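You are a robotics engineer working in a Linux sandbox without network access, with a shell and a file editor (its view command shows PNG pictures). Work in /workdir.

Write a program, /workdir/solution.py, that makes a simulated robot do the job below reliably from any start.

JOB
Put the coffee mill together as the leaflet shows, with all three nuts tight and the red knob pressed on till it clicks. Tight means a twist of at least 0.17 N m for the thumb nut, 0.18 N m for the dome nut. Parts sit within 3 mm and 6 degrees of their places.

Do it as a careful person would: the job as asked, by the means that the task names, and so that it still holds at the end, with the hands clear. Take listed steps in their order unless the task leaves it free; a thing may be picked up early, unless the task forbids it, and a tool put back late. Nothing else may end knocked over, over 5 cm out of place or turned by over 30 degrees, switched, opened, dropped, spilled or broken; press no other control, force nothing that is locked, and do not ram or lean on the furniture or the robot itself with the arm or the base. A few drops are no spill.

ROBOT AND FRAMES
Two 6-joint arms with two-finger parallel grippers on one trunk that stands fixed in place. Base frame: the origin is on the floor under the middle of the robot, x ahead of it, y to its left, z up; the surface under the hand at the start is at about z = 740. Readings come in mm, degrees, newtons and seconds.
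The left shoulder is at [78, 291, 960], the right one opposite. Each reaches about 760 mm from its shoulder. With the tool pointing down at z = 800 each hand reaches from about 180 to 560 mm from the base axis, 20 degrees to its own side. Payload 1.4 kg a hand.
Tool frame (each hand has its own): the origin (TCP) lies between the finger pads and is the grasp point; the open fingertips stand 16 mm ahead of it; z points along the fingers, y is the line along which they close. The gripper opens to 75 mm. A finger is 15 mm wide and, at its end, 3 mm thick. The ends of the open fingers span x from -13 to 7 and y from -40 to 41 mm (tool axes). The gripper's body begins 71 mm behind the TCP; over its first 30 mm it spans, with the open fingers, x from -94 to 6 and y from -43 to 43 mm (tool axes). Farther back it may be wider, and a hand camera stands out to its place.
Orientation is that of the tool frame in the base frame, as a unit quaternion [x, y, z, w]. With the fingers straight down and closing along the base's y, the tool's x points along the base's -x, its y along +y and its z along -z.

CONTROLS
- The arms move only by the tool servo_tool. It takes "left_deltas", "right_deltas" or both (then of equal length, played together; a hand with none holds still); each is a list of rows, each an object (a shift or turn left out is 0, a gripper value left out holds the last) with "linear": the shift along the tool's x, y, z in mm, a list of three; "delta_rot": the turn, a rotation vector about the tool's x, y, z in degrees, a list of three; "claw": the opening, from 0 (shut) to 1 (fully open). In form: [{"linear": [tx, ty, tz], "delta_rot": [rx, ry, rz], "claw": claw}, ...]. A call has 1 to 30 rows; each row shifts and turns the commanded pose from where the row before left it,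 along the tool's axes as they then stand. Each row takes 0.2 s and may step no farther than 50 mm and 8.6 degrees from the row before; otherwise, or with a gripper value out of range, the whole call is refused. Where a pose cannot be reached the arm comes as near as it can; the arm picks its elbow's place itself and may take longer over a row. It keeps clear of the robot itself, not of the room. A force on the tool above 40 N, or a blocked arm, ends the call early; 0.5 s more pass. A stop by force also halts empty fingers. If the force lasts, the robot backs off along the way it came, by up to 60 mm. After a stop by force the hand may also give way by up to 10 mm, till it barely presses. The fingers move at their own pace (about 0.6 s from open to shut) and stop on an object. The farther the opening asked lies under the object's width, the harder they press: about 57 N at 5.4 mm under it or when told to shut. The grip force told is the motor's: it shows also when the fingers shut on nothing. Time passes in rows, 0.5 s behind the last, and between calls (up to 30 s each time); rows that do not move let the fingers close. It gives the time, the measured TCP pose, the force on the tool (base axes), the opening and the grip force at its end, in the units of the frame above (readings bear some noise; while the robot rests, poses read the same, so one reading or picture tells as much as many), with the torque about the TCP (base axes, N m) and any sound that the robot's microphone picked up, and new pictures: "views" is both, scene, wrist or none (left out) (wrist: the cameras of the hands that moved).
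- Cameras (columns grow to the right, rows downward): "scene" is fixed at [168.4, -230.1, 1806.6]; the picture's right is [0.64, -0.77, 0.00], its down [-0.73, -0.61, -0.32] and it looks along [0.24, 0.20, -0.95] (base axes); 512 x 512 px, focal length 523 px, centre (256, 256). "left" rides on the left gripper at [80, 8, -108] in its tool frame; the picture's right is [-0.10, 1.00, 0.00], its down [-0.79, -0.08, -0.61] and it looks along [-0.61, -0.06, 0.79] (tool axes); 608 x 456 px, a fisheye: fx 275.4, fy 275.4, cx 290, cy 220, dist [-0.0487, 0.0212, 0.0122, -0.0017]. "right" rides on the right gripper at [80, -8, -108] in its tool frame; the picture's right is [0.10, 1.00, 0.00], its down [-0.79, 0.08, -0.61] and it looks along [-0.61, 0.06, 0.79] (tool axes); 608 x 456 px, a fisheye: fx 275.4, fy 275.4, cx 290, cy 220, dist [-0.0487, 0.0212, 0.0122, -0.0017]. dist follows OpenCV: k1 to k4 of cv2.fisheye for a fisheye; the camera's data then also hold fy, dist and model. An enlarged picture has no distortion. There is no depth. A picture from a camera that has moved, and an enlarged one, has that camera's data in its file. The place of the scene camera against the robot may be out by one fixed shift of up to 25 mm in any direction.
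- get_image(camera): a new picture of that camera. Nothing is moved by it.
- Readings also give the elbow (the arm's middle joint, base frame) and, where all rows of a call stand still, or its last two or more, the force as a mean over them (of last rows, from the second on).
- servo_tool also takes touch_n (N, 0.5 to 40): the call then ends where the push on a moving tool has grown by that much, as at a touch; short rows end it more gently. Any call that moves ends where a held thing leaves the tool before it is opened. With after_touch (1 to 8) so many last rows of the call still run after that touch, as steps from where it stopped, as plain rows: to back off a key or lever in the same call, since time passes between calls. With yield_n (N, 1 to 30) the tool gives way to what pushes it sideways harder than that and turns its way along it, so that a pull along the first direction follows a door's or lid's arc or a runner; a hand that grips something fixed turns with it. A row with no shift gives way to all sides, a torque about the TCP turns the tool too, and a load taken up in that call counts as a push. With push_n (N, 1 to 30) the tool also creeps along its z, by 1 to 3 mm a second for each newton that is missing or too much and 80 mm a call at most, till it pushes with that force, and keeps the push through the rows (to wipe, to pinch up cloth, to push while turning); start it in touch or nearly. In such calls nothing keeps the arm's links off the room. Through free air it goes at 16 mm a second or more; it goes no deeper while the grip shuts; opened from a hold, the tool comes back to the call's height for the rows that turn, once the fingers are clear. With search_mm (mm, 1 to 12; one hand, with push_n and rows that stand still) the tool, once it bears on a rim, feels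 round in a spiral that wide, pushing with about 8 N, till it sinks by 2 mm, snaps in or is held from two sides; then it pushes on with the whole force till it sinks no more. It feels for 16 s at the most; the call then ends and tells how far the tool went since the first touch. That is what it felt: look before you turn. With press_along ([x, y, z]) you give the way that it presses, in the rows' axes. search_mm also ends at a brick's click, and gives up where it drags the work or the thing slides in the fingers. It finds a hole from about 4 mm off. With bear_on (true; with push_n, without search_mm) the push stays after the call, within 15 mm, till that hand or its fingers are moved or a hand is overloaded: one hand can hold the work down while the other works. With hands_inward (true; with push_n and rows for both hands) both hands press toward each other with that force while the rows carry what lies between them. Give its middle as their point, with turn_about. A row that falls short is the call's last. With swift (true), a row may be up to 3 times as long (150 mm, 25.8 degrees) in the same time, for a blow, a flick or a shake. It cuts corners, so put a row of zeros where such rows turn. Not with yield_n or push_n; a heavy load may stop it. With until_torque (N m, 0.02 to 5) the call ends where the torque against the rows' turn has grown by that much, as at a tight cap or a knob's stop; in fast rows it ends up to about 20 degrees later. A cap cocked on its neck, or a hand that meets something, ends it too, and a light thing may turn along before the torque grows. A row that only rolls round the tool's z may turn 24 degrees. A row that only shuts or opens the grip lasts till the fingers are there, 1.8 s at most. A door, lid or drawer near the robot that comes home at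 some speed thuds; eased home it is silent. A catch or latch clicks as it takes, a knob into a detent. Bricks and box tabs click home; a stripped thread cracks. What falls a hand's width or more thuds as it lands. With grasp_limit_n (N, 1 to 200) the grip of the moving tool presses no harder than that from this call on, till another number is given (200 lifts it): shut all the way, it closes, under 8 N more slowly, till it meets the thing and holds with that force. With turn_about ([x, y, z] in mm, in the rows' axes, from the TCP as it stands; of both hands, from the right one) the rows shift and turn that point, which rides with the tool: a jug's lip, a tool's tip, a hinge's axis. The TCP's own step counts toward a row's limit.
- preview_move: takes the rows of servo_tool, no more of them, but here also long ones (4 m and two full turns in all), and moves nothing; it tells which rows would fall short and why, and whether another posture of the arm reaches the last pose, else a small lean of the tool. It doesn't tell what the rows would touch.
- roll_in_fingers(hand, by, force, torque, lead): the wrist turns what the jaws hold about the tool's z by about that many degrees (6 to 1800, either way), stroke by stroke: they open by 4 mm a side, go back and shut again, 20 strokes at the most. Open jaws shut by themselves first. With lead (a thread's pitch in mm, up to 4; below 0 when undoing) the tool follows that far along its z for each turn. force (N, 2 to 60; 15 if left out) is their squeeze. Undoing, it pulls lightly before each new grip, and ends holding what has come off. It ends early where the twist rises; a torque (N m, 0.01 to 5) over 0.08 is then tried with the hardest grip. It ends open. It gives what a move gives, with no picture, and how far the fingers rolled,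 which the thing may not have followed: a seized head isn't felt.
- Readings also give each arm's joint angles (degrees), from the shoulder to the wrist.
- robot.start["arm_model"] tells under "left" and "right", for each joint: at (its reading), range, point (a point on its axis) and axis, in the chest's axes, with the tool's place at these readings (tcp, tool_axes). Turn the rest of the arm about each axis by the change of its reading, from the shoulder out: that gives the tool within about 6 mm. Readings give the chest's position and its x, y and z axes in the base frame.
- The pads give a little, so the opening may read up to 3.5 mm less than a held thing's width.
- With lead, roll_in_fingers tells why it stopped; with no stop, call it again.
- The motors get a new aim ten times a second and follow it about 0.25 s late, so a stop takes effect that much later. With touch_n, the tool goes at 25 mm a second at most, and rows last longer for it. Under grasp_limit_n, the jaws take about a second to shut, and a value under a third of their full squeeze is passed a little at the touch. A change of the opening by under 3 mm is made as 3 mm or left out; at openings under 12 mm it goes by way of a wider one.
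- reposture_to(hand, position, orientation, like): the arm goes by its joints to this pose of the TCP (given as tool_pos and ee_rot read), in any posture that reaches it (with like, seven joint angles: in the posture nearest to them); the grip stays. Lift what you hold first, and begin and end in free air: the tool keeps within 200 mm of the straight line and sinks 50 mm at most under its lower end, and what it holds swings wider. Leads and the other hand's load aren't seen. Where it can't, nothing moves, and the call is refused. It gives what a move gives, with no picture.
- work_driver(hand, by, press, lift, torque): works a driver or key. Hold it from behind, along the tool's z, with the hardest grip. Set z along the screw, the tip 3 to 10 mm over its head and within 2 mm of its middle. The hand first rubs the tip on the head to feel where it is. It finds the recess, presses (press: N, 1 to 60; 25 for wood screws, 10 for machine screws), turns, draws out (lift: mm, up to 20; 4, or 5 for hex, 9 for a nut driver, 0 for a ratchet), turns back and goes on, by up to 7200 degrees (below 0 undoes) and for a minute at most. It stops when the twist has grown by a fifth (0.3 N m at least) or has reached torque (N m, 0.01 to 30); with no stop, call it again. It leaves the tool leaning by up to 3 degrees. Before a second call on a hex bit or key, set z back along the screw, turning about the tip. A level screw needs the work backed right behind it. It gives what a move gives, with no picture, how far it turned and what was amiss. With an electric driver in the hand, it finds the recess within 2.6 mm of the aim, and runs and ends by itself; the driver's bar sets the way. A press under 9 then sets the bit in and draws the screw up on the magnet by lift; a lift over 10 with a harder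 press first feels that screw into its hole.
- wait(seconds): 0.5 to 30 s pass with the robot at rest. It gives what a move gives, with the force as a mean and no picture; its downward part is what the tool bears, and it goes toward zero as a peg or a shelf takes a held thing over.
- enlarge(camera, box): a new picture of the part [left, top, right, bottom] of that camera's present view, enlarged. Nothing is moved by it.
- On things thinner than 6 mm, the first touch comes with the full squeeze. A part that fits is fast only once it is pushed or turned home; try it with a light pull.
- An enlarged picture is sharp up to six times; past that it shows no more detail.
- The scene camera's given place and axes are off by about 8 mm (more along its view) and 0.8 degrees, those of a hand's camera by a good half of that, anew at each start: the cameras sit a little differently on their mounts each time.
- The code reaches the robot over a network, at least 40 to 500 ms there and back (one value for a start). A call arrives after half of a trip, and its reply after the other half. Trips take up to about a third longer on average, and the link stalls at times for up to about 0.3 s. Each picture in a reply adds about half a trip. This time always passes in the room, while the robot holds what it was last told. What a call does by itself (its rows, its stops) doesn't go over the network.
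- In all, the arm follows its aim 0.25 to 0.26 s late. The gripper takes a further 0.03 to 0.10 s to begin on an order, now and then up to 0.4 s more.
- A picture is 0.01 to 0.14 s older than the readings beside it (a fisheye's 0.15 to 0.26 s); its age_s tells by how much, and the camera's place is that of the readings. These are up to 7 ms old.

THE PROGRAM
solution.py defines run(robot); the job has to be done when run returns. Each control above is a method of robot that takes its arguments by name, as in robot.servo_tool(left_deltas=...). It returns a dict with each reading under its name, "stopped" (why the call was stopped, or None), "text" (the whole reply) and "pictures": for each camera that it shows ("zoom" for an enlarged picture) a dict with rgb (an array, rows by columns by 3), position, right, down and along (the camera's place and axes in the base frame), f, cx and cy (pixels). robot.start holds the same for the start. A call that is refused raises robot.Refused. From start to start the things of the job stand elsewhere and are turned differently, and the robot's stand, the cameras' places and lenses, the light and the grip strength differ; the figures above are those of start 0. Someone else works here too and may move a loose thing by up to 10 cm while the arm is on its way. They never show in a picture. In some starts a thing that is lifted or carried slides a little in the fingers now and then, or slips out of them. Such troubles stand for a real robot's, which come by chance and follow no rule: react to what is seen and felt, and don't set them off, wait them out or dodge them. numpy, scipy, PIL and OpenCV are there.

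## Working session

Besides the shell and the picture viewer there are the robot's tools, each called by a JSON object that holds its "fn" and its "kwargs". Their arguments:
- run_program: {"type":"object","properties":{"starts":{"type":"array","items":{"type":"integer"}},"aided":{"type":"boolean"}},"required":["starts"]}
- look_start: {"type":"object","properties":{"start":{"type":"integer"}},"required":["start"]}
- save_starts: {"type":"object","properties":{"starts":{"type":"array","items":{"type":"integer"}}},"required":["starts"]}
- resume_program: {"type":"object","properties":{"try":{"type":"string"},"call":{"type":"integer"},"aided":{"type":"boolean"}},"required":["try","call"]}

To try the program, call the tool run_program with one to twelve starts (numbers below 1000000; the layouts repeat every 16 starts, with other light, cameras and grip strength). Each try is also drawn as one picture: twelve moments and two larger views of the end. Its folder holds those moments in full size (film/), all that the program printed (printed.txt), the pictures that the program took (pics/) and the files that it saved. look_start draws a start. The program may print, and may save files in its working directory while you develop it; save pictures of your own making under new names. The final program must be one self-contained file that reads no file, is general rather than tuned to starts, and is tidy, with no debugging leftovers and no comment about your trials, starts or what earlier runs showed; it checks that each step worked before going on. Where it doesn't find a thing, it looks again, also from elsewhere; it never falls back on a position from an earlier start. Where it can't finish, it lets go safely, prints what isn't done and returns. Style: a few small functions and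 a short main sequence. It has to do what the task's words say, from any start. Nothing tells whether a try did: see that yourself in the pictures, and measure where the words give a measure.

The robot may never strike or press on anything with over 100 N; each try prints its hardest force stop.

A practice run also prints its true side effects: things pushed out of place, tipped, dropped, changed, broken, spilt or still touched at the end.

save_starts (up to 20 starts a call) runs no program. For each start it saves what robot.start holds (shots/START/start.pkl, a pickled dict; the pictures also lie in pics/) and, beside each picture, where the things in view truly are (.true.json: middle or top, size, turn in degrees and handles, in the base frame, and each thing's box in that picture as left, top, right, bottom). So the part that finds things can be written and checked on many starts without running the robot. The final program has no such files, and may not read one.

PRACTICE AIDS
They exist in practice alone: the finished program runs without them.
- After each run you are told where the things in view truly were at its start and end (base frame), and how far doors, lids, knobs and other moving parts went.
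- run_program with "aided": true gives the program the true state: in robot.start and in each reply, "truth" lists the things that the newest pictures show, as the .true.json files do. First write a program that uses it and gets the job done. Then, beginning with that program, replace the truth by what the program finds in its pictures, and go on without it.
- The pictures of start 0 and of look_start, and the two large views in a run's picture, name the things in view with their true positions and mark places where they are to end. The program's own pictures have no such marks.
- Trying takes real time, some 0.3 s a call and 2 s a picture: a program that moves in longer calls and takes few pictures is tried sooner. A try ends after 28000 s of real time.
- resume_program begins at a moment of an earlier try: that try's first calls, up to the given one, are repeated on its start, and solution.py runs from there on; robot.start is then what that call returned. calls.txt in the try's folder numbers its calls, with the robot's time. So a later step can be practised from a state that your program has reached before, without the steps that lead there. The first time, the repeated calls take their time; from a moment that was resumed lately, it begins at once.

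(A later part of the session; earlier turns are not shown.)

```bash
cd /workdir; cat src/f_world.py src/g_survey.py src/h_finding.py
```

```text
# ---------------------------------------------------------------- the things, and moving among them

HEIGHTS = (0, 30, 60, 100, 150, 200)


class Thing:
    """A shape that lies on the mat, or rides on a hand or on the case."""

    def __init__(self, kind, pose, shape=None):
        self.kind, self.shape, self.carrier, self.local = kind, shape or SHAPES[kind], None, pose
        self.reach, self.centre = self.shape.radius(), self.shape.middle()
        self.seat, self.fitted, self.astray = None, False, False

    @property
    def pose(self):
        return self.local if self.carrier is None else self.carrier.pose @ self.local

    def put(self, pose, carrier=None):
        self.carrier, self.local = carrier, pose if carrier is None else inv(carrier.pose) @ pose

    def mounted(self):
        return isinstance(self.carrier, Thing)

    def middle(self):
        return apply(self.pose, self.centre)

    def skin(self):
        return apply(self.pose, self.shape.skin)

    def solids(self):
        return self.shape.placed(self.pose)

    def gap(self, points):
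        """Roughly the least distance of the points from it, up to 40 mm."""
        points = apply(inv(self.pose), points)
        near = points[(abs(points - self.centre) < self.shape.skin.max(0) - self.centre + 40).all(1)]
        return min(gap(near, self.shape.solids), 40) if len(near) else 40


def bearing(arm, place):
    return heading(place[:2] - shoulder(arm.side)[:2])


def lookout(arm, inward=-20, distance=240):
    """A high posture, turned toward the middle by so many degrees; by default out of the way."""
    yaw = -SIDES[arm.side] * inward
    place = apply(frame(shoulder(arm.side), (0, 0, yaw)), (distance, 0, 80))
    return inverse(arm.side, pointing(place, yaw, 10))


def raised(arm, joints, height):
    """The posture with the tool so much higher, leaning and drawn back as far as that needs."""
    pose = forward(arm.side, joints)
    inward = unit((shoulder(arm.side) - pose[:3, 3]) * [1, 1, 0])
    height = min(height, max(0, 1080 - pose[2, 3]))
    for back in range(0, 240 if height else 0, 10):
        leaning = about(pose[:3, 3], np.cross((0, 0, 1), inward) * min(back, 40) / 4) @ pose
        higher = inverse(arm.side, frame(inward * max(0, back - 40) + [0, 0, height]) @ leaning)
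        if leeway(higher) > 2:
            return higher
    return joints


def detours(arm, goal):
    """Joint paths to a goal: ever higher ones, and then ones that swerve at random."""
    chance = np.random.default_rng(0)
    for count in range(50):
        heights = [HEIGHTS[count]] * 2 if count < len(HEIGHTS) else chance.choice(HEIGHTS, 2)
        up, down = ([raised(arm, end, rung) for rung in np.linspace(0, height, height // 50 + 2)]
                    for end, height in zip((arm.joints, goal), heights))
        swerve = ((up[-1] + down[-1]) / 2 + chance.normal(0, 16, 6)).clip(RANGES[:, 0] + 3, RANGES[:, 1] - 3)
        stops = up + [swerve] * (count >= len(HEIGHTS)) + down[::-1]
        yield [joints for a, b in zip(stops, stops[1:]) if norm(b - a) > 0.01 for joints in swing(a, b)] or [goal]


class Bench:
    """Knows where everything is and moves the arms clear of it."""

    def __init__(self, arms, case):
        self.arms, self.case, self.trunk = arms, Thing("case", case), Thing("trunk", np.eye(4), TRUNK)
        self.things, self.bounds, self.reserved = [self.case, self.trunk], None, np.zeros(GRID.shape[:2], bool)
        self.last_seen, self.mishaps = self.case.middle(), 0

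    def named(self, kind):
        return [thing for thing in self.things if thing.kind == kind]

    def loose(self):
        return [thing for thing in self.things if thing.kind in KIT and thing.carrier is None]

    def carried(self, carrier):
        return [thing for thing in self.things if thing.carrier is carrier]

    def inside(self, margin):
        """The cells that lie on the mat by this margin."""
        return (abs(GRID[..., :2] - self.bounds.mean(0)) < np.ptp(self.bounds, axis=0) / 2 - margin).all(2)

    def other(self, arm):
        return self.arms[1 - self.arms.index(arm)]

    def solids(self, but=()):
        return [planes for thing in self.things if thing not in but for planes in thing.solids()]

    def room(self, points, but=()):
        """The least distance of the points from the things and from a hand that holds the work."""
        things = self.things + [arm.body() for arm in self.arms if arm.busy]
        return min(thing.gap(points) for thing in things if thing not in but)

    def route(self, arm, goal):
        """A joint path over whatever is in the way."""
        load, routes = self.carried(arm), []
        skin = np.vstack([arm.body().shape.skin] + [apply(thing.local, thing.shape.skin) for thing in load])
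        for path in detours(arm, goal):
            hands = np.array([arm.hand(joints) for joints in [arm.joints] + path])
            room = np.array([min(self.room(points, load), points[:, 2].min() - MAT, arm.off_trunk(joints, round(arm.width)))
                             for joints, points in zip([arm.joints] + path, (apply(hand, skin) for hand in hands))])
            wanted = np.minimum(*(room[end] - 1 + 0.15 * norm(hands[:, :3, 3] - hands[end, :3, 3], axis=1) for end in (0, -1)))
            wanted = wanted.clip(None, 20)
            routes.append((((wanted - room) / wanted.clip(3)).max(), path, room.min()))
            shortfall, best, least = min(routes, key=lambda route: route[0])
            if shortfall < 0.5 * (len(routes) >= len(HEIGHTS)):
                break
        log("route", arm.side, len(routes), least, shortfall)
        return best

    def park(self, arm):
        arm.haven = None
        if abs(arm.joints - lookout(arm)).max() > 6:
            arm.follow(self.route(arm, lookout(arm)))

    def travel(self, arm, goal):
        """Takes a hand through free air to a pose or to joint angles, with the other one out of the way."""
        goal = arm.solve(goal) if goal.ndim == 2 else goal
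        if leeway(goal) < 0:
            raise Failed(f"the {arm.side} arm can't reach there")
        if not self.other(arm).busy:
            self.park(self.other(arm))
        arm.bound_for, arm.haven = arm.hand(goal), None
        arm.follow(self.route(arm, goal))
        arm.haven = arm.pose

    def watch(self, place, radius, but=(), aside=0):
        """Takes a camera to where it sees a place, if it can from so far aside, and gives its picture."""
        points = place + np.array([(0, 0, 25), (25, 0, 5), (-25, 0, 5), (0, 25, 5), (0, -25, 5), (0, 0, 60)])
        options, solids, aside = [], self.solids(but), (aside + 40 * self.mishaps) % 80
        for arm, by, (tilt, away) in product(self.arms, (0, -40, 40), ((0, 160), (15, 165), (30, 185), (45, 225), (55, 330))):
            pose = pointing(place, bearing(arm, place) + by, tilt) @ shift(z=-away)
            if not arm.busy and leeway(inverse(arm.side, pose)) > 0 and leeway(arm.solve(pose)) > 3:
                seen = 1 - hidden(points, apply(pose, arm.mount[:3, 3]), solids).mean()
                room = min(self.room(apply(pose, gripper(OPEN).skin)), arm.off_trunk(arm.solve(pose), OPEN) + 10)
                options.append((seen - tilt / 200 - abs(abs(by) - aside) / 400 - norm(arm.pose[:3, 3] - place) / 2000
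                                - max(0, 25 - room), arm, pose))
        if not options:
            raise Failed("no camera gets there")
        _, arm, pose = max(options, key=lambda option: option[0])
        self.travel(arm, pose)
        return arm.look(place + (0, 0, 20), radius)
# ---------------------------------------------------------------- finding the case

def spot_case(views):
    """Searches wide pictures for the case; a quarter turn is left open."""
    guesses = [on_mat(x, y, yaw) for x in (300, 430, 560) for y in (-170, 0, 170) for yaw in range(0, 90, 10)]
    return max((seek(view, CASE, guesses, 85, within(15, 3), tries=6, slack=3.5) for view in views),
               key=lambda result: result[1])[0]


def see_case(view, guess, others=(), shape=CASE):
    """Fits the case near a rough guess."""
    middle = frame(apply(guess, CASE.middle()))
    sight = unit(middle[:3, 3] - view.camera[:3, 3])
    guesses = [middle @ frame(sight * depth, sight * roll) @ inv(middle) @ guess
               for roll in (-5, -2.5, 0, 2.5, 5) for depth in (-14, 0, 14)]
    pose = seek(view, shape, guesses, 45, FREE, others, tries=4, slack=2)[0]
    return fit([view], shape, pose, FREE, 2, others)


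def facing(sightings):
    """By how many quarter turns the case was taken wrongly, judged by its studs, slots and front."""
    def score(view, case):
        _, pixels, normals = view.edges(FRONT, case, CASE.placed(case))
        miss, clear = view.match(pixels, normals, 2) if len(pixels) else np.zeros((2, 0))
        return fit([view], CASE, case, FREE, 0.5)[1] + (clear * (abs(miss) < 2) - 0.45).sum() / len(FRONT.points)

    return max((0, 90, 180, 270), key=lambda yaw: sum(score(view, case @ turn(z=yaw)) for view, case in sightings))


def case_views(arm, calibration):
    """Looks at the case from all round, as far as the arm reaches."""
    sightings = []
    for aside, tilt in ((0, 35), (0, 52), (-40, 40), (-45, 22), (-85, 22), (0, 15), (45, 22), (85, 22), (40, 40)):
        middle = apply(calibration.pose, (0, 0, 65))
        pose = pointing(middle, bearing(arm, middle) + aside, tilt) @ shift(z=-190)
        if leeway(arm.solve(pose)) > 4 and gap(apply(pose, gripper(OPEN).skin), TRUNK.solids) > 25:
            arm.follow(swing(arm.joints, arm.solve(pose)))
            sightings += calibration.search(arm.look(middle, 135))
    return sightings


def calibrate(arms):
    """Finds the arms' errors; gives the case's pose."""
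    views, sightings = [], []
    for arm in arms:
        arm.follow(swing(arm.joints, lookout(arm)))
    for arm in arms:
        arm.follow(swing(arm.joints, lookout(arm, 35, 330)))
        views.append(arm.look())
        arm.follow(swing(arm.joints, lookout(arm)))
    calibration = Calibration(arms, spot_case(views))
    for view in views:
        calibration.search(view)
    for arm in arms:
        sightings += case_views(arm, calibration)
        arm.follow(swing(arm.joints, lookout(arm)))
    if len(sightings) < 4 or len({view.arm for view, _ in sightings}) < 2:
        raise Failed("the case was not found")
    right_way = turn(z=facing(sightings))
    fits = [(view, *see_case(view, case @ right_way)) for view, case in sightings]
    calibration = Calibration(arms, calibration.pose @ right_way)
    for view, case, found, information in fits:
        if found > 0.88 * np.median([fitted[2] for fitted in fits if fitted[0].arm is view.arm]):
            calibration.learn(view, case, information)
    return calibration.pose
# ---------------------------------------------------------------- what lies where

POSTS = ((0, 330), (35, 330), (70, 330), (40, 200))
CELL = 2.5
GRID = np.dstack(np.meshgrid(np.arange(120, 820, CELL), np.arange(-600, 600, CELL), [MAT + 3], indexing="ij"))
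# kind: half the width of its footprint, its tint against the mat's, the leans at which it can rest
LOOKS = {
    "drawer": (46, (-0.3, 0.13), (0, 90, -90, 180)), "hopper": (29, (-0.45, 0.18), (0, 77, 180)),
    "crank": (10, (-0.14, -0.16), (0, 90, -90, 180)), "lid": (33, (-0.7, 0.32), (0, 148, 180)),
    "ring burr": (20, (-0.04, -0.07), (0, 90, 180)), "spindle": (14, (-0.08, -0.01), (0, 96)),
    "knob": (13, (-1.07, -0.04), (78, 0, 180)), "collar": (16, (-0.13, -0.14), (0, 90)),
    "thumb nut": (12, (-0.35, 0.63), (0, 90, 180)), "dome nut": (12, (-0.08, -0.05), (0, 90, 165)),
    "bush": (9, (-0.15, -0.07), (0, 90, 180)), "block": (30, (-0.35, 0.25), (0,)),
}
PERIODS = {"drawer": 360, "crank": 360, "hopper": 180, "ring burr": 180, "block": 90}


def disc(diameter):
    return cv2.getStructuringElement(cv2.MORPH_ELLIPSE, (int(diameter) | 1,) * 2)


def depth_of(mask):
    """How far each cell lies inside a mask, in mm."""
    return CELL * cv2.distanceTransform(mask.astype(np.uint8), cv2.DIST_L2, 5)


def cells(points):
    index = np.round((points[..., :2] - GRID[0, 0, :2]) / CELL).astype(int).clip(0, np.array(GRID.shape[:2]) - 1)
    return index[..., 0], index[..., 1]


def footprint(clouds, margin=0):
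    """The cells within a margin of the ground that these clouds of points span."""
    mask = np.zeros(GRID.shape[:2], np.uint8)
    for points in clouds:
        cv2.fillConvexPoly(mask, cv2.convexHull(np.column_stack(cells(points)[::-1]).astype(np.int32)), 1)
    return depth_of(mask == 0) <= margin


def ground_tint(views, zone):
    """The commonest tint in a zone."""
    tints = np.vstack([view.tints(GRID[zone][::7]) for view in views])
    some = tints[::len(tints) // 200 + 1]
    return some[(norm(some[:, None] - some, axis=2) < 0.04).sum(0).argmax()]


def looks_bare(view, ground):
    """The cells where a picture shows nothing but smooth ground of this tint."""
    slope = np.hypot(*(cv2.Sobel(view.vivid.mean(2), -1, *way) for way in ((1, 0), (0, 1))))
    bare = ((norm(tint(view.vivid) - ground, axis=2) < 0.075) & (slope < 0.19)).astype(np.uint8)
    bare = cv2.morphologyEx(bare, cv2.MORPH_OPEN, disc(11 if view.dist is None else 5))
    return cv2.remap(bare, view.project(GRID).astype(np.float32), None, cv2.INTER_NEAREST) > 0


def bare_votes(bench, views):
    """In how many of the pictures each cell shows the bare mat."""
    around = abs(norm(GRID - bench.case.pose[:3, 3], axis=2) - 150) < 40
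    for arm in bench.arms:
        arm.mat_tint = ground_tint([view for view in views if view.arm is arm], around)
    return np.sum([looks_bare(view, view.arm.mat_tint) for view in views], 0, np.uint8)


def leaflet(bare):
    """The leaning sheet behind which no mat shows."""
    options = []
    for yaw in range(-30, 31, 2):
        points = apply(turn(z=-yaw), GRID[bare & (depth_of(bare) < 4)])
        for y in range(-600, 600, 5):
            front = np.sort(points[abs(points[:, 1] - y) < 205, 0])[-8:-7]
            options += [turn(z=yaw) @ shift(x, y, MAT) for x in front]
    sides = np.percentile(GRID[bare][:, 1], (3, 97)) + (150, -150)
    pose = min((pose for pose in options if sides[0] < pose[1, 3] < sides[1]), key=lambda pose: pose[0, 3])
    return Thing("leaflet", pose, Shape().solid([(x, y, z) for x, z in ((0, 0), (-4, 8), (130, 268), (195, 0))
                                                 for y in (-215, 215)]))


def note_surroundings(bench, views, bare):
    """Notes the mat's bounds, the leaflet, the trunk's edge and that things may lie beside the mat."""
    rows, columns = (np.flatnonzero(bare.sum(axis) > 25)[[0, -1]] for axis in (1, 0))
    bench.bounds = GRID[rows, columns, :2]
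    kerb = Shape().block((100, 800), (-150, 150), (0, 50))
    bench.things += [leaflet(bare), Thing("kerb", on_mat(0, bench.bounds[1, 1] + 165), kerb)]
    bench.trunk.put(max((fit(views, SLAB_EDGE, shift(x), within((9, 0.1, 0.1), 0.01), 4) for x in range(-30, 31, 10)),
                        key=lambda result: result[1])[0])
    log("surroundings", bench.bounds.ravel(), bench.things[-2].pose[:2, 3], bench.trunk.pose[0, 3])


def spots(taken, zone):
    """The widest places of the footprints."""
    depth = cv2.GaussianBlur(depth_of(cv2.morphologyEx(taken.astype(np.uint8), cv2.MORPH_CLOSE, disc(3))), (0, 0), 1)
    peaks = zone & (depth >= cv2.dilate(depth, disc(9))) & (depth > 6) & (depth < 65)
    found = []
    for half, x, y in sorted(zip(depth[peaks], *GRID[peaks].T[:2]), reverse=True):
        if all(np.hypot(x - place[0], y - place[1]) > max(size, 15) for place, size in found):
            found.append((np.array([x, y, MAT]), half))
    return [place for place, _ in found]


def resting(kind, place, yaw=0, tip=0):
    """The pose of a part that lies with its middle over a place, tipped by so much."""
    pose = turn(z=yaw) @ turn(x=tip) @ frame(-SHAPES[kind].middle())
    return frame(place) @ shift(z=-apply(pose, SHAPES[kind].skin)[:, 2].min()) @ pose


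def guesses(kind, place, tip):
    period = PERIODS.get(kind, 360 if tip % 180 else 1)
    step = np.clip(400 / SHAPES[kind].radius(), 6, 20) if period > 1 else 1
    return [resting(kind, place, yaw, tip) for yaw in np.arange(0, period, step)]


def lying(pose):
    """What is known of a thing that lies on a level surface: its height and its lean."""
    return within((15, 15, 1.5), (0.6, 0.6, 20), inv(pose))


def slid(view, shape, guess, reach, slack, others):
    """Sweeps a guess over the picture, keeping its height."""
    score, pose = view.sweep(shape, guess, reach, slack, others)
    sight = apply(pose, shape.middle()) - view.camera[:3, 3]
    return score, frame(sight / sight[2] * (guess[2, 3] - pose[2, 3])) @ pose


def likeness(view, kind, pose, others):
    """How well the colours inside a part's outline suit it."""
    shape, eye = SHAPES[kind], view.camera[:3, 3]
    points = apply(pose, shape.middle() + 0.9 * (shape.skin - shape.middle()))
    tints = view.tints(points[~hidden(points, eye, others + view.screens)]) - view.arm.mat_tint
    if len(tints) < 0.3 * len(points):
        return -1
    return -0.8 * max(0, norm(np.median(tints, axis=0) - LOOKS[kind][1]) - 0.12)


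def fit_lying(view, shape, guess, reach, others):
    """Fits a lying part near a guess; gives its pose and the share of its edges that were found."""
    swept = guess
    for _ in range(3):
        swept = slid(view, shape, swept, reach, 0.8, others)[1]
    return max((fit([view], shape, pose, lying(pose), 1.2, others)[:2] for pose in (swept, guess)), key=lambda result: result[1])


def recognise(view, place, kind, tips, reach, others):
    """Fits a kind of part near a place; gives the best score and the thing."""
    shape, results = SHAPES[kind], []
    reach = max(reach, shape.radius() - LOOKS[kind][0] + 10)
    for tip in tips:
        swept = sorted((slid(view, shape, guess, reach, 1.5, others) for guess in guesses(kind, place, tip)),
                       key=lambda result: -result[0])
        for _, pose in swept[:4]:
            pose, found = fit_lying(view, shape, fit([view], shape, pose, lying(pose), 2.5, others)[0], 14, others)
            results.append((found + likeness(view, kind, pose, others) - 0.04 * (tip != tips[0]), Thing(kind, pose)))
    return max(results, key=lambda result: result[0])


def missing(bench):
    return {kind for kind in LOOKS if len(bench.named(kind)) < max(1, KIT.count(kind))}


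def inspect(bench, place, reach, tipped):
    """Looks closely at a place, twice if in doubt, and notes the missing thing that lies there."""
    kerbs, kinds, scores = bench.named("kerb"), missing(bench), []
    for aside, radius, reach in ((0, 70 + reach, reach), (40, 75, 10)):
        view, others = bench.watch(place, radius, aside=aside), bench.solids(kerbs)
        sightings = [recognise(view, place, kind, LOOKS[kind][2][:3 * tipped + 1], reach, others) for kind in kinds]
        sightings = [(score, thing) for score, thing in sightings
                     if bench.room((thing.skin() + thing.middle()) / 2, kerbs) > 0 and score > 0.45]
        if not sightings:
            return
        score, thing = max(sightings, key=lambda sighting: sighting[0])
        log("inspected", thing, view, thing.pose, score, others, place)
        if score > (1.2 - scores[0] if scores else 0.75):
            log("found", thing.kind, score, thing.middle(), lean(thing.pose))
            return bench.things.append(thing)
        kinds, scores = [thing.kind for _, thing in sightings], [score]
        place = np.r_[thing.middle()[:2], place[2]]


def hiding_places(bench, unknown, near):
    """Where a part may be that shows no footprint of its own, the nearest places first."""
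    share = cv2.blur((unknown & bench.inside((0, -150))).astype(np.float32), (21, 21))[20::20, ::20]
    places = [place - (0, 0, 3) for place in GRID[20::20, ::20][share > 0.1] if bench.room(place[None], bench.named("kerb")) > 6]
    places += [*apply(bench.case.pose, [(45, -45, TOP), (-45, 45, TOP)])]
    return sorted(places, key=lambda place: norm(place[:2] - near[:2]) + 2 * abs(place[1] - place[1].clip(*bench.bounds[:, 1])))


def survey(bench, near=None):
    """Looks over the whole mat, and finds the parts that are not known or not where they were."""
    views = []
    for arm, post in product(bench.arms, POSTS):
        bench.travel(arm, lookout(arm, *post))
        views.append(arm.look())
    votes = bare_votes(bench, views)
    bare = votes > 0
    if bench.bounds is None:
        note_surroundings(bench, views, bare)
    for part in bench.loose():
        if bare[cells(part.skin())].mean() > 0.7:
            bench.things.remove(part)

    def unknown(clear, margin):
        return ~clear & ~footprint([thing.skin() for thing in bench.things if thing.kind in SHAPES], margin)

    def search(places, reach, tipped):
        for place in places:
            if missing(bench) - ({"block"} if tipped else set()) and bench.room(place[None] + (0, 0, 2), bench.named("kerb")) > 6:
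                inspect(bench, place, reach, tipped)

    for clear, margin in ((bare, 4), (votes > 0.35 * cv2.dilate(votes, disc(15)), 25)):
        places = spots(unknown(clear, margin), bench.inside(5))
        search(sorted(places, key=lambda place: place[1] > bench.case.pose[1, 3]), 25, near is not None)
    search(hiding_places(bench, unknown(bare, 4), bench.case.middle() if near is None else near)[:30], 40, True)
```

```bash
cd /workdir; cat src/i_handling.py src/j_fitting.py
```

```text
# ---------------------------------------------------------------- taking hold and letting go

ROUND, ALONG, ACROSS = range(0, 360, 15), (0, 180), (90, 270)
# kind: where it is pinched, how far the fingertips go past that, its width there, the hand's headings on it
GRIPS = {
    "case": [((0, y, 96), 4, 45, ALONG) for y in (-44.3, 44.3)] + [((x, 0, 96), 4, 45, ACROSS) for x in (-44.3, 44.3)],
    "drawer": [((x, -3.8, 38), 8, 8, ALONG) for x in (-20, 20)] + [((x, 48, 31), 8, 5, ACROSS) for x in (-40.6, 40.6)]
    + [((0, 103, 31), 8, 5, ALONG)],
    "spindle": [((0, 0, 66), 8, 10, ROUND)], "ring burr": [((0, 0, 18), 3.5, 42, ROUND)],
    "hopper": [((0, 0, 40), 7, 66, ROUND)], "thumb nut": [((0, 0, 8.7), 4.7, 24, ROUND)],
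    "bush": [((0, 0, 19), 6, 21, ROUND)], "lid": [((0, 0, 9.5), 4, 30, ROUND)],
    "collar": [((0, 0, 4.5), 3, 34, ROUND)],
    "crank": [((0, 0, 6), 4, 22, (0, 160, 180, 200))] + [((x, 0, 4), 3, 12, ALONG) for x in (30, 58)]
    + [((82, 0, 18), 7, 6, range(0, 360, 30))],
    "dome nut": [((0, 0, 5), 3.5, 26, ROUND)], "knob": [((0, 0, 27), 9, 28, ROUND)],
}
WEIGHTS = {"case": 8.5, "drawer": 1.0, "hopper": 0.7, "spindle": 0.5, "crank": 0.4}
TILTS = (0, 8, 16, 24, 32, 40, 48, -8, -16)
TIPPING_TILTS = (-36, -30, -24, 42, 48, 54)
SPARE, SPINDLE_TIP = 14, 192


class Lost(Failed):
    """A part is not where it should be."""

    def __init__(self, part, why):
        super().__init__(f"the {part.kind} {why}")
        part.astray = True


def pinching(place, yaw, tilt):
    """The tool pose whose fingertips reach down to a place."""
    forward_by = np.clip(tilt / 10, -3.5, 3.5)
    corner = (6.5 - abs(forward_by)) * abs(np.sin(np.radians(tilt)))
    return above(pointing(place, yaw, tilt) @ shift(-forward_by, 0, -16), corner)


def upright(pose):
    return lean(pose) < 20


def slant(hand):
    """How far the fingers are from pointing down."""
    return 180 - lean(hand)


def hover(part):
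    """The way up from a part to where the fingers are clear of it and of the spindle."""
    on_spindle = part.mounted() and norm(part.local[:2, 3]) < 20
    return np.array([0, 0, 70 if part.kind == "spindle" else max(40, (SPINDLE_TIP + 12 - part.local[2, 3]) * on_spindle)])


class Grip:
    """A hand's pose on a part."""

    def __init__(self, arm, pose, width):
        self.arm, self.pose, self.width = arm, pose, width
        self.opening = min(OPEN, width + SPARE)

    def ease(self, bench, pose, way, but):
        """How well the open hand gets to the part at a pose, coming along a way; at 0 it can't."""
        hands = [frame(way * share) @ pose @ self.pose for share in (0, 0.4, 1)]
        if any(leeway(inverse(self.arm.side, above(hand, -15))) < -10 for hand in hands[::2]):
            return 0
        skin = gripper(self.opening).skin
        height = apply(hands[0], skin)[:, 2] - MAT - np.where(skin[:, 2] < -20, 6, -4)
        if height.min() < 0:
            return 0
        postures = [self.arm.solve(hand) for hand in hands[::2]]
        spare = min(map(leeway, postures)) - 2
        if spare < 0:
            return 0
        room = min([bench.room(apply(hand, skin), but) for hand in hands]
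                   + [self.arm.off_trunk(joints, self.opening) for joints in postures]) - 2
        failures = sum(norm(untwist(inv(shunned) @ hands[-1])) < 25 for shunned in self.arm.shunned)
        return np.clip(min(spare / 12, room / 6, height.min() / 4), 0, 1) ** 0.5 * (1 - slant(hands[0]) / 100) / (1 + failures)


def grips(bench, part, pose, tilts=TILTS):
    """The grips that a part's own shape leaves free when it lies at a pose."""
    floor = apply(pose, part.shape.skin)[:, 2].min() + 1.5
    for site, depth, width, yaws in GRIPS[part.kind]:
        place = apply(pose, site) - (0, 0, depth)
        place[2] = max(place[2], floor)
        along, yaws = (pose[:3, 0], yaws) if abs(pose[2, 2]) > 0.7 else (pose[:3, 2], ALONG)
        skin = gripper(min(OPEN, width + SPARE)).skin
        for yaw, tilt in product(yaws, tilts):
            hand = inv(pose) @ pinching(place, heading(along) + yaw, tilt)
            if part.kind == "case" or gap(apply(hand, skin[skin[:, 2] > -60]), part.shape.solids) > 1:
                yield from (Grip(arm, hand, width) for arm in bench.arms)


def rated(bench, part, pose, candidates):
    """The grips that serve at a pose, the easiest first."""
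    pairs = [(grip.ease(bench, pose, hover(part), [part, *bench.carried(part)]), grip) for grip in candidates]
    return sorted((pair for pair in pairs if pair[0] > 0), key=lambda pair: -pair[0])


def choose(bench, part, pairs, goals, way):
    """The best of the rated grips that also serves at one of the goals, and that goal."""
    def worth(grip, goal):
        roll = wrap(heading((goal @ grip.pose)[:3, 1]) - 90 - bearing(grip.arm, goal[:3, 3]))
        return grip.ease(bench, goal, way, [part, *bench.carried(part)]) * (1 - abs(roll) / 2000)

    best, plan = 0, None
    for ease, grip in pairs if goals else ():
        if ease > best * 1.05:
            there, goal = max(((worth(grip, goal), goal) for goal in goals), key=lambda option: option[0])
            if min(ease, there) > best * 1.05:
                best, plan = min(ease, there), (grip, goal)
    return plan


def free_places(bench, part, toward):
    """Places on the mat with room for a part, those handy for the arms and near a point first."""
    taken = footprint([thing.skin() for thing in bench.things if thing not in (part, bench.trunk)]) | bench.reserved
    room = depth_of(~taken & bench.inside(0) & (GRID[..., 0] > bench.trunk.pose[0, 3] + 170)) - LOOKS[part.kind][0]
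    reach = np.minimum(*(norm(GRID[..., :2] - shoulder(side)[:2], axis=2) for side in SIDES))
    cost = (0.2 * norm(GRID[..., :2] - toward[:2], axis=2) + 2 * (45 - room).clip(0) + 1.5 * (reach - 400).clip(0)
            + 1.5 * (270 - reach).clip(0) + (250 - GRID[..., 0]).clip(0) + 999 * (room < 12))
    for _ in range(16):
        place = GRID.reshape(-1, 3)[cost.argmin()] - (0, 0, 3)
        cost[norm(GRID - place, axis=2) < 35] = np.inf
        yield place


def placings(bench, part, stance, place):
    """The poses with this stance over a place in which a part touches nothing."""
    stance = frame(-apply(stance, part.centre)) @ stance
    stance = shift(z=-apply(stance, part.shape.skin)[:, 2].min()) @ stance
    poses = [frame(place, (0, 0, yaw)) @ stance for yaw in range(0, 360, 20)]
    clouds = (apply(pose, part.shape.skin) for pose in poses)
    return [pose for pose, points in zip(poses, clouds)
            if bench.room(points, [part]) > 12 and not bench.reserved[cells(points)].any()]


def level(pose):
    """The pose with its small lean taken out."""
    return frame(pose[:3, 3], (0, 0, heading(pose[:3, 0]))) if upright(pose) else pose


def shifting(bench, part, toward, suits=lambda pose: True):
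    """A plan to set a part down elsewhere, as it lies, at a pose that suits."""
    if part.carrier in bench.arms:
        pairs = [(1, Grip(part.carrier, inv(part.local), round(part.carrier.width)))]
    else:
        pairs = rated(bench, part, part.pose, grips(bench, part, part.pose))
    for place in free_places(bench, part, toward) if pairs else ():
        goals = placings(bench, part, level(part.pose), place)
        while plan := choose(bench, part, pairs, goals, hover(part)):
            if suits(plan[1]):
                return plan
            goals = [goal for goal in goals if goal is not plan[1] and (part.kind in PERIODS or not upright(goal))]


def righting(bench, part, pose):
    """A plan to tip a part from a pose toward upright: from upside down onto its side, from there onto its foot."""
    wanted = 0 if lean(pose) < 135 else 90
    pairs = rated(bench, part, pose, grips(bench, part, pose, TIPPING_TILTS))
    for place, (ease, grip) in product(list(free_places(bench, part, pose[:3, 3]))[:5], pairs[:8]):
        tipped = (frame(turn=(pose @ grip.pose)[:3, 1] * way * (lean(pose) - wanted)) @ pose for way in (1, -1))
        for stance in (stance for stance in tipped if abs(lean(stance) - wanted) < 15):
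            plan = choose(bench, part, [(ease, grip)], placings(bench, part, level(stance), place), hover(part))
            if plan:
                return plan


def see_mill(bench, view, but=None):
    """Takes the mill to be where this picture shows it."""
    parts = [part for part in bench.named("spindle") + bench.named("hopper") if part.fitted and part is not but][-1:]
    mill, others = Shape().add(CASE), bench.solids([bench.case, *parts])
    for part in parts:
        mill.add(part.shape, part.local)
    pose, found = refit(view, mill, bench.case.pose, within(4, (0.7, 0.7, 3)), 10, others)
    if found < 0.6:
        pose, found = max((pose, found), see_case(view, bench.case.pose, others, mill)[:2], key=lambda result: result[1])
    log("refit", Thing("mill", bench.case.pose, mill), view, pose, found, others)
    if found < 0.45:
        raise Lost(bench.case, "is not where it was")
    bench.case.put(pose)


def see_held(bench, view, part):
    """Measures how a part sits in the fingers, where it may have slid or turned; tells whether it was seen."""
    arm, others = part.carrier, bench.solids([part])
    if arm.width < 3:
        raise Lost(part, "has left the fingers")
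    pose, found = refit(view, part.shape, part.pose, within(2, (1.5, 1.5, 3)), 8, others)
    if found < 0.8:
        slips = [arm.pose @ frame((0, 0, z), (0, pitch, roll)) @ part.local
                 for z, pitch, roll in product((-3, 0, 3, 6, 10), range(-24, 25, 8), (-10, 0, 10))]
        slipped, score, _ = seek(view, part.shape, slips, 10, within(3, 3), others, 6, 1.2)
        log("slipped", part, view, slipped, score, others)
        if score > found + 0.08:
            pose, found = slipped, score
    log("refit", part, view, pose, found, others)
    if found > 0.4:
        part.put(pose, arm)
    return found > 0.4


def locate(bench, arm, part, reach):
    """Looks at a part before the fingers and notes where it lies."""
    if part.mounted():
        return part.seat.see(arm.look(part.middle(), part.reach + 60), 3)
    view, others = arm.look(part.middle(), part.reach + reach + 8), bench.solids([part, *bench.named("kerb")])
    if part is bench.case:
        return see_mill(bench, view)
    pose, found = fit_lying(view, part.shape, part.pose, reach, others)
    log("locate", part, view, pose, found, others)
    if found + likeness(view, part.kind, pose, others) < 0.5:
        raise Lost(part, "is not where it was")
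    part.put(pose)


def approach(bench, part, grip):
    """Brings the open fingers round a part."""
    arm, clear = grip.arm, hover(part)[2]

    def hand(height):
        return above(part.pose @ grip.pose, height)

    arm.jaws(grip.opening)
    bench.travel(arm, hand(clear))
    arm.resync()
    locate(bench, arm, part, 12)
    arm.move(hand(clear), 2.5)
    arm.move(hand(3))
    locate(bench, arm, part, 5)
    arm.settle(hand(0), 1.2)


def take(bench, part, grip):
    """Takes hold of a part."""
    arm = grip.arm
    approach(bench, part, grip)
    arm.jaws(0)
    log("shut", part.kind, arm.width, untwist(inv(part.pose @ grip.pose) @ arm.pose))
    if not grip.width - 6 < arm.width < grip.width + 3:
        arm.jaws(grip.opening)
        raise Lost(part, "was missed by the fingers")
    part.put(part.pose, arm)
    arm.load = (apply(part.local, part.centre), WEIGHTS.get(part.kind, 0))


def pick_up(bench, part, grip):
    arm, height = grip.arm, hover(part)[2] if part.mounted() else 20
    take(bench, part, grip)
    arm.move(above(arm.pose, height))
    see_held(bench, arm.look(part.middle(), part.reach + 15), part)


def let_go(arm, part, way, carrier=None):
    pose, arm.load = part.pose, NO_LOAD
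    arm.relax()
    arm.jaws(min(OPEN, arm.width + SPARE))
    part.put(pose, carrier)
    arm.move(frame(way) @ arm.pose)


def set_down(bench, part, goal):
    """Stands a held part on the mat."""
    arm, part.seat = part.carrier, None
    bench.travel(arm, above(goal @ inv(part.local), 25))
    see_held(bench, arm.look(part.middle(), part.reach + 15), part)
    arm.move(above(goal @ inv(part.local), 4))
    arm.settle(above(goal @ inv(part.local), 4), 1.5, part.local[:3, 3], (0.3, 0.3, 0.7, 1, 1, 0.1))
    arm.move(above(goal @ inv(part.local), -2))
    let_go(arm, part, hover(part))
    part.put(goal)
    locate(bench, arm, part, 12)


def carry(bench, part, plan):
    """Picks a part up, unless it is held, and sets it down as planned."""
    if plan is None:
        raise Failed(f"no grip serves for the {part.kind}")
    grip, goal = plan
    log("carry", part.kind, grip.arm.side, slant(part.pose @ grip.pose), slant(goal @ grip.pose), goal[:3, 3], lean(goal))
    if part.carrier is not grip.arm:
        pick_up(bench, part, grip)
    set_down(bench, part, goal)


def fetch(bench, part, goals, way, usable):
    """Picks a part up by a grip that serves at one of the goals, shifting or righting it first if need be."""
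    def direct(pose):
        tilts = TILTS if upright(pose) else TIPPING_TILTS
        return choose(bench, part, rated(bench, part, pose, filter(usable, grips(bench, part, pose, tilts))), goals, way)

    def onward(pose):
        return direct(pose) or not upright(pose) and righting(bench, part, pose)

    for _ in range(6):
        plan = direct(part.pose)
        if plan:
            log("fetch", part.kind, plan[0].arm.side, slant(part.pose @ plan[0].pose))
            pick_up(bench, part, plan[0])
            return plan[1]
        toward = goals[0][:3, 3]
        carry(bench, part, onward(part.pose) or shifting(bench, part, toward, onward) or shifting(bench, part, toward))
    raise Failed(f"the {part.kind} can't be got hold of the right way")
# ---------------------------------------------------------------- fitting the parts

# kind: what it is fitted to, its seat's height on that, the heights over the seat at which it meets something,
# how much its turn matters
SEATS = {
    "drawer": ("case", 13.8, [105.6], 0.8), "spindle": ("case", 79, [11], 0), "ring burr": ("case", 90, [10], 0.4),
    "hopper": ("case", 100, [60, 12], 1), "thumb nut": ("case", 102.5, [9.5], 0),
    "bush": ("spindle", 54.5, [58.5], 0), "lid": ("spindle", 68, [14], 0), "collar": ("spindle", 82, [31], 0),
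    "crank": ("spindle", 93, [20], 0.25), "dome nut": ("spindle", 104.6, [8.4], 0), "knob": ("crank", 8.2, [17.4], 0),
}
DRAWER_LEFT_OUT, HUB = 46, (0, 0, 5.3)


def drooping(pose):
    """The ways a crank can hang on its square."""
    return [pose @ about(HUB, (0, droop, 0)) for droop in (0, 3, 6)]


def see_crank(bench, view):
    """Measures where the crank points and how it hangs, and by its hub where the spindle is."""
    crank, spindle = bench.named("crank")[0], bench.named("spindle")[0]
    others, holds = bench.solids([crank]), hinged(crank.shape, HUB, within(0.8, (1, 2, 8)))

    def poses(angle):
        return drooping(bench.case.pose @ frame((0, 0, 172), (0, 0, angle)))

    def fitted(angle):
        return max((fit([view], crank.shape, pose, holds, 1.5, others)[:2] for pose in poses(angle)), key=lambda result: result[1])

    pose, found = fitted(heading(crank.local[:3, 0]))
    if found < 0.7:
        angle = max(np.arange(0, 360, 1.5), key=lambda angle: view.sweep(crank.shape, poses(angle)[1], 0, 2.5, others)[0])
        pose, found = max((pose, found), fitted(angle), key=lambda result: result[1])
    log("base", crank, view, pose, found, others, untwist(inv(poses(heading((inv(bench.case.pose) @ pose)[:3, 0]))[0]) @ pose), heading((inv(bench.case.pose) @ pose)[:3, 0]))
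    if found < 0.4:
        raise Failed("the crank is not to be seen")
    crank.put(pose, bench.case)
    spindle.local = shift(*apply(crank.local, HUB)[:2], 79)


def see_spindle(bench, view):
    """Measures how the spindle leans."""
    if bench.named("crank") and bench.named("crank")[0].fitted:
        return see_crank(bench, view)
    spindle = bench.named("spindle")[0]
    others, holds = bench.solids([spindle]), hinged(spindle.shape, (0, 0, 10), within(0.3, (0.6, 0.6, 8)))
    pose, found, _ = fit([view], spindle.shape, spindle.pose, holds, 1.0, others)
    log("base", spindle, view, pose, found, others)
    if found > 0.4:
        spindle.put(pose, bench.case)


class Seat:
    """The place on the mill where a part belongs."""

    def __init__(self, bench, part, place):
        base, level, self.entries, self.keyed = SEATS[part.kind]
        self.bench, self.part, self.base = bench, part, bench.named(base)[0]
        self.local, self.axis = shift(*place, level), turn(x=90 * (part.kind == "drawer"))
        self.clear = self.entries[0] + (20 if part.kind == "drawer" else 12)
        if part.kind != "spindle" and not any(place):
            self.clear = 12 + SPINDLE_TIP + MAT - self.pose()[2, 3]

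    def pose(self, height=0, x=0, y=0, yaw=0):
        """The part's pose so far from the seat."""
        return self.base.pose @ self.local @ self.axis @ frame((x, y, height), (0, 0, yaw)) @ inv(self.axis)

    def miss(self):
        return untwist(inv(self.pose() @ self.axis) @ self.part.pose @ self.axis)

    def reached(self):
        """Tells whether the part was last seen on the seat."""
        miss = self.miss()
        return self.part.mounted() and norm(miss[:3]) < 2.8 and norm(miss[3:5]) < 9

    def find(self, view):
        """Takes the seat to be where this picture shows it."""
        see_mill(self.bench, view, self.part)
        if self.base is not self.bench.case:
            see_spindle(self.bench, view)

    def see(self, view, span):
        """Finds the part on its way to the seat, within a span of where it was."""
        part, bench, miss = self.part, self.bench, self.miss()
        self.find(view)
        holds = hinged(part.shape, (0, 0, 0), within((0.7, 0.7, 3), (2, 2, 5), self.axis))
        others, was = bench.solids([part]), np.clip(miss[2], 0, self.clear)
        guesses = [self.pose(height, yaw=miss[5]) for height in np.arange(max(0, was - span), min(was + span, self.clear), 2)]
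        if part.kind == "crank":
            guesses = [pose for guess in guesses for pose in drooping(guess)[::2]]
        pose, found, _ = max((fit([view], part.shape, guess, holds, 1.5, others) for guess in guesses),
                             key=lambda result: result[1])
        log("mounted", part, view, pose, found, others, untwist(inv(self.pose()) @ pose))
        if found < 0.6:
            raise Lost(part, "is not on the mill")
        part.put(pose, self.base if part.kind == "knob" else bench.case)
        if part.kind == "hopper" and self.reached():
            part.local = level(part.local)

    def watch(self, span):
        """Takes a camera to the seat and looks for the part there."""
        place = apply(self.pose(), self.part.centre * (self.part.kind != "drawer"))
        self.see(self.bench.watch(place, 95, self.bench.carried(self.bench.case)), span)


class Fitting:
    """Brings a part to its seat, by pictures that show them both."""

    def __init__(self, bench, part, yaws, place=(0, 0), usable=lambda grip: slant(grip.pose) < 50):
        """Fetches the part and holds it before the seat at this place, turned by one of the yaws."""
        seat, short = Seat(bench, part, place), DRAWER_LEFT_OUT * (part.kind == "drawer")
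        goals, before = [seat.pose(short, yaw=yaw) for yaw in yaws], seat.pose()
        goal = fetch(bench, part, goals, (before @ seat.axis)[:3, 2] * (seat.clear - short), usable)
        seat.local = seat.local @ turn(z=heading((inv(before) @ goal)[:3, 0]))
        self.bench, self.part, self.arm, self.seat, part.seat = bench, part, part.carrier, seat, seat
        self.nose, self.weights = np.zeros(3), (1, 1, 0.3, 0.25, 0.25, 0.02 + seat.keyed)
        if part.kind == "drawer":
            self.nose, self.weights = np.array([0, seat.entries[0], 0]), (1, 1, 1, 0.6, 0.6, seat.keyed)
        bench.travel(self.arm, self.hand(seat.clear))
        self.look()
        self.arm.settle(self.hand(seat.clear), 2)

    def hand(self, *offset):
        """The hand's pose that has the part so far from its seat."""
        return self.seat.pose(*offset) @ inv(self.part.local)

    def height(self):
        return self.seat.miss()[2]

    def look(self):
        view = self.arm.look(apply(self.part.pose, self.nose * 0.6), 80 + 0.4 * norm(self.nose))
        self.seat.find(view)
        if not see_held(self.bench, view, self.part):
            raise Failed(f"the {self.part.kind} is not in the fingers as it was")
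        log("miss", self.seat.miss())

    def aim(self, height, tolerance):
        for _ in range(3):
            self.arm.settle(self.hand(height), tolerance, apply(self.part.local, self.nose), self.weights)
            self.look()
            if norm(self.arm.way(self.hand(height), apply(self.part.local, self.nose), self.weights)) < 1.5 * tolerance:
                break

    def lower(self, height, enough, radii=(0.8, 1.6, 2.4)):
        """Goes in toward a height, and feels round if the part catches; tells whether it got far enough."""
        self.arm.move(self.hand(height))
        for radius in radii:
            log("lower", height, self.seat.miss())
            if self.height() < enough:
                return True
            self.arm.follow([self.arm.solve(self.hand(height, radius * np.cos(a), radius * np.sin(a)))
                             for a in np.radians(range(0, 405, 45))] + [self.arm.solve(self.hand(height))])
        log("lower", height, self.seat.miss())
        return self.height() < enough

    def enter(self, entry, depth=7):
        for _ in range(3):
            self.arm.move(self.hand(entry + 4))
            self.aim(entry + 3, 0.6)
            if self.lower(entry - depth, entry - depth / 2):
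                return
        raise Failed(f"the {self.part.kind} does not go in")

    def slide(self, height):
        """Slides the part on till it is so far from its seat; tells whether it got there."""
        while self.height() > height + 16 and self.lower(self.height() - 14, self.height() - 10):
            pass
        return self.lower(height - 2, height + 2.5)

    def leave(self):
        """Lets go, draws the fingers clear and looks where the part is."""
        tips = apply(self.arm.pose, (0, 0, 16))[2] - MAT
        over_spindle = norm(self.arm.pose[:2, 3] - self.bench.case.pose[:2, 3]) < 40
        let_go(self.arm, self.part, (0, 0, max(25, (SPINDLE_TIP + 12 - tips) * over_spindle)), self.bench.case)
        self.seat.see(self.arm.look(self.part.middle(), 40 + max(45, self.part.reach)), 15)


def seated(part):
    return part.seat is not None and part.seat.reached()


def mount(bench, part, yaws=ROUND):
    """Slides a part down to its seat."""
    if not seated(part):
        fitting = Fitting(bench, part, yaws)
        for entry in fitting.seat.entries:
            fitting.enter(entry)
        fitting.slide(0)
        fitting.leave()
    if not seated(part):
        raise Failed(f"the {part.kind} is not on its seat")
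```

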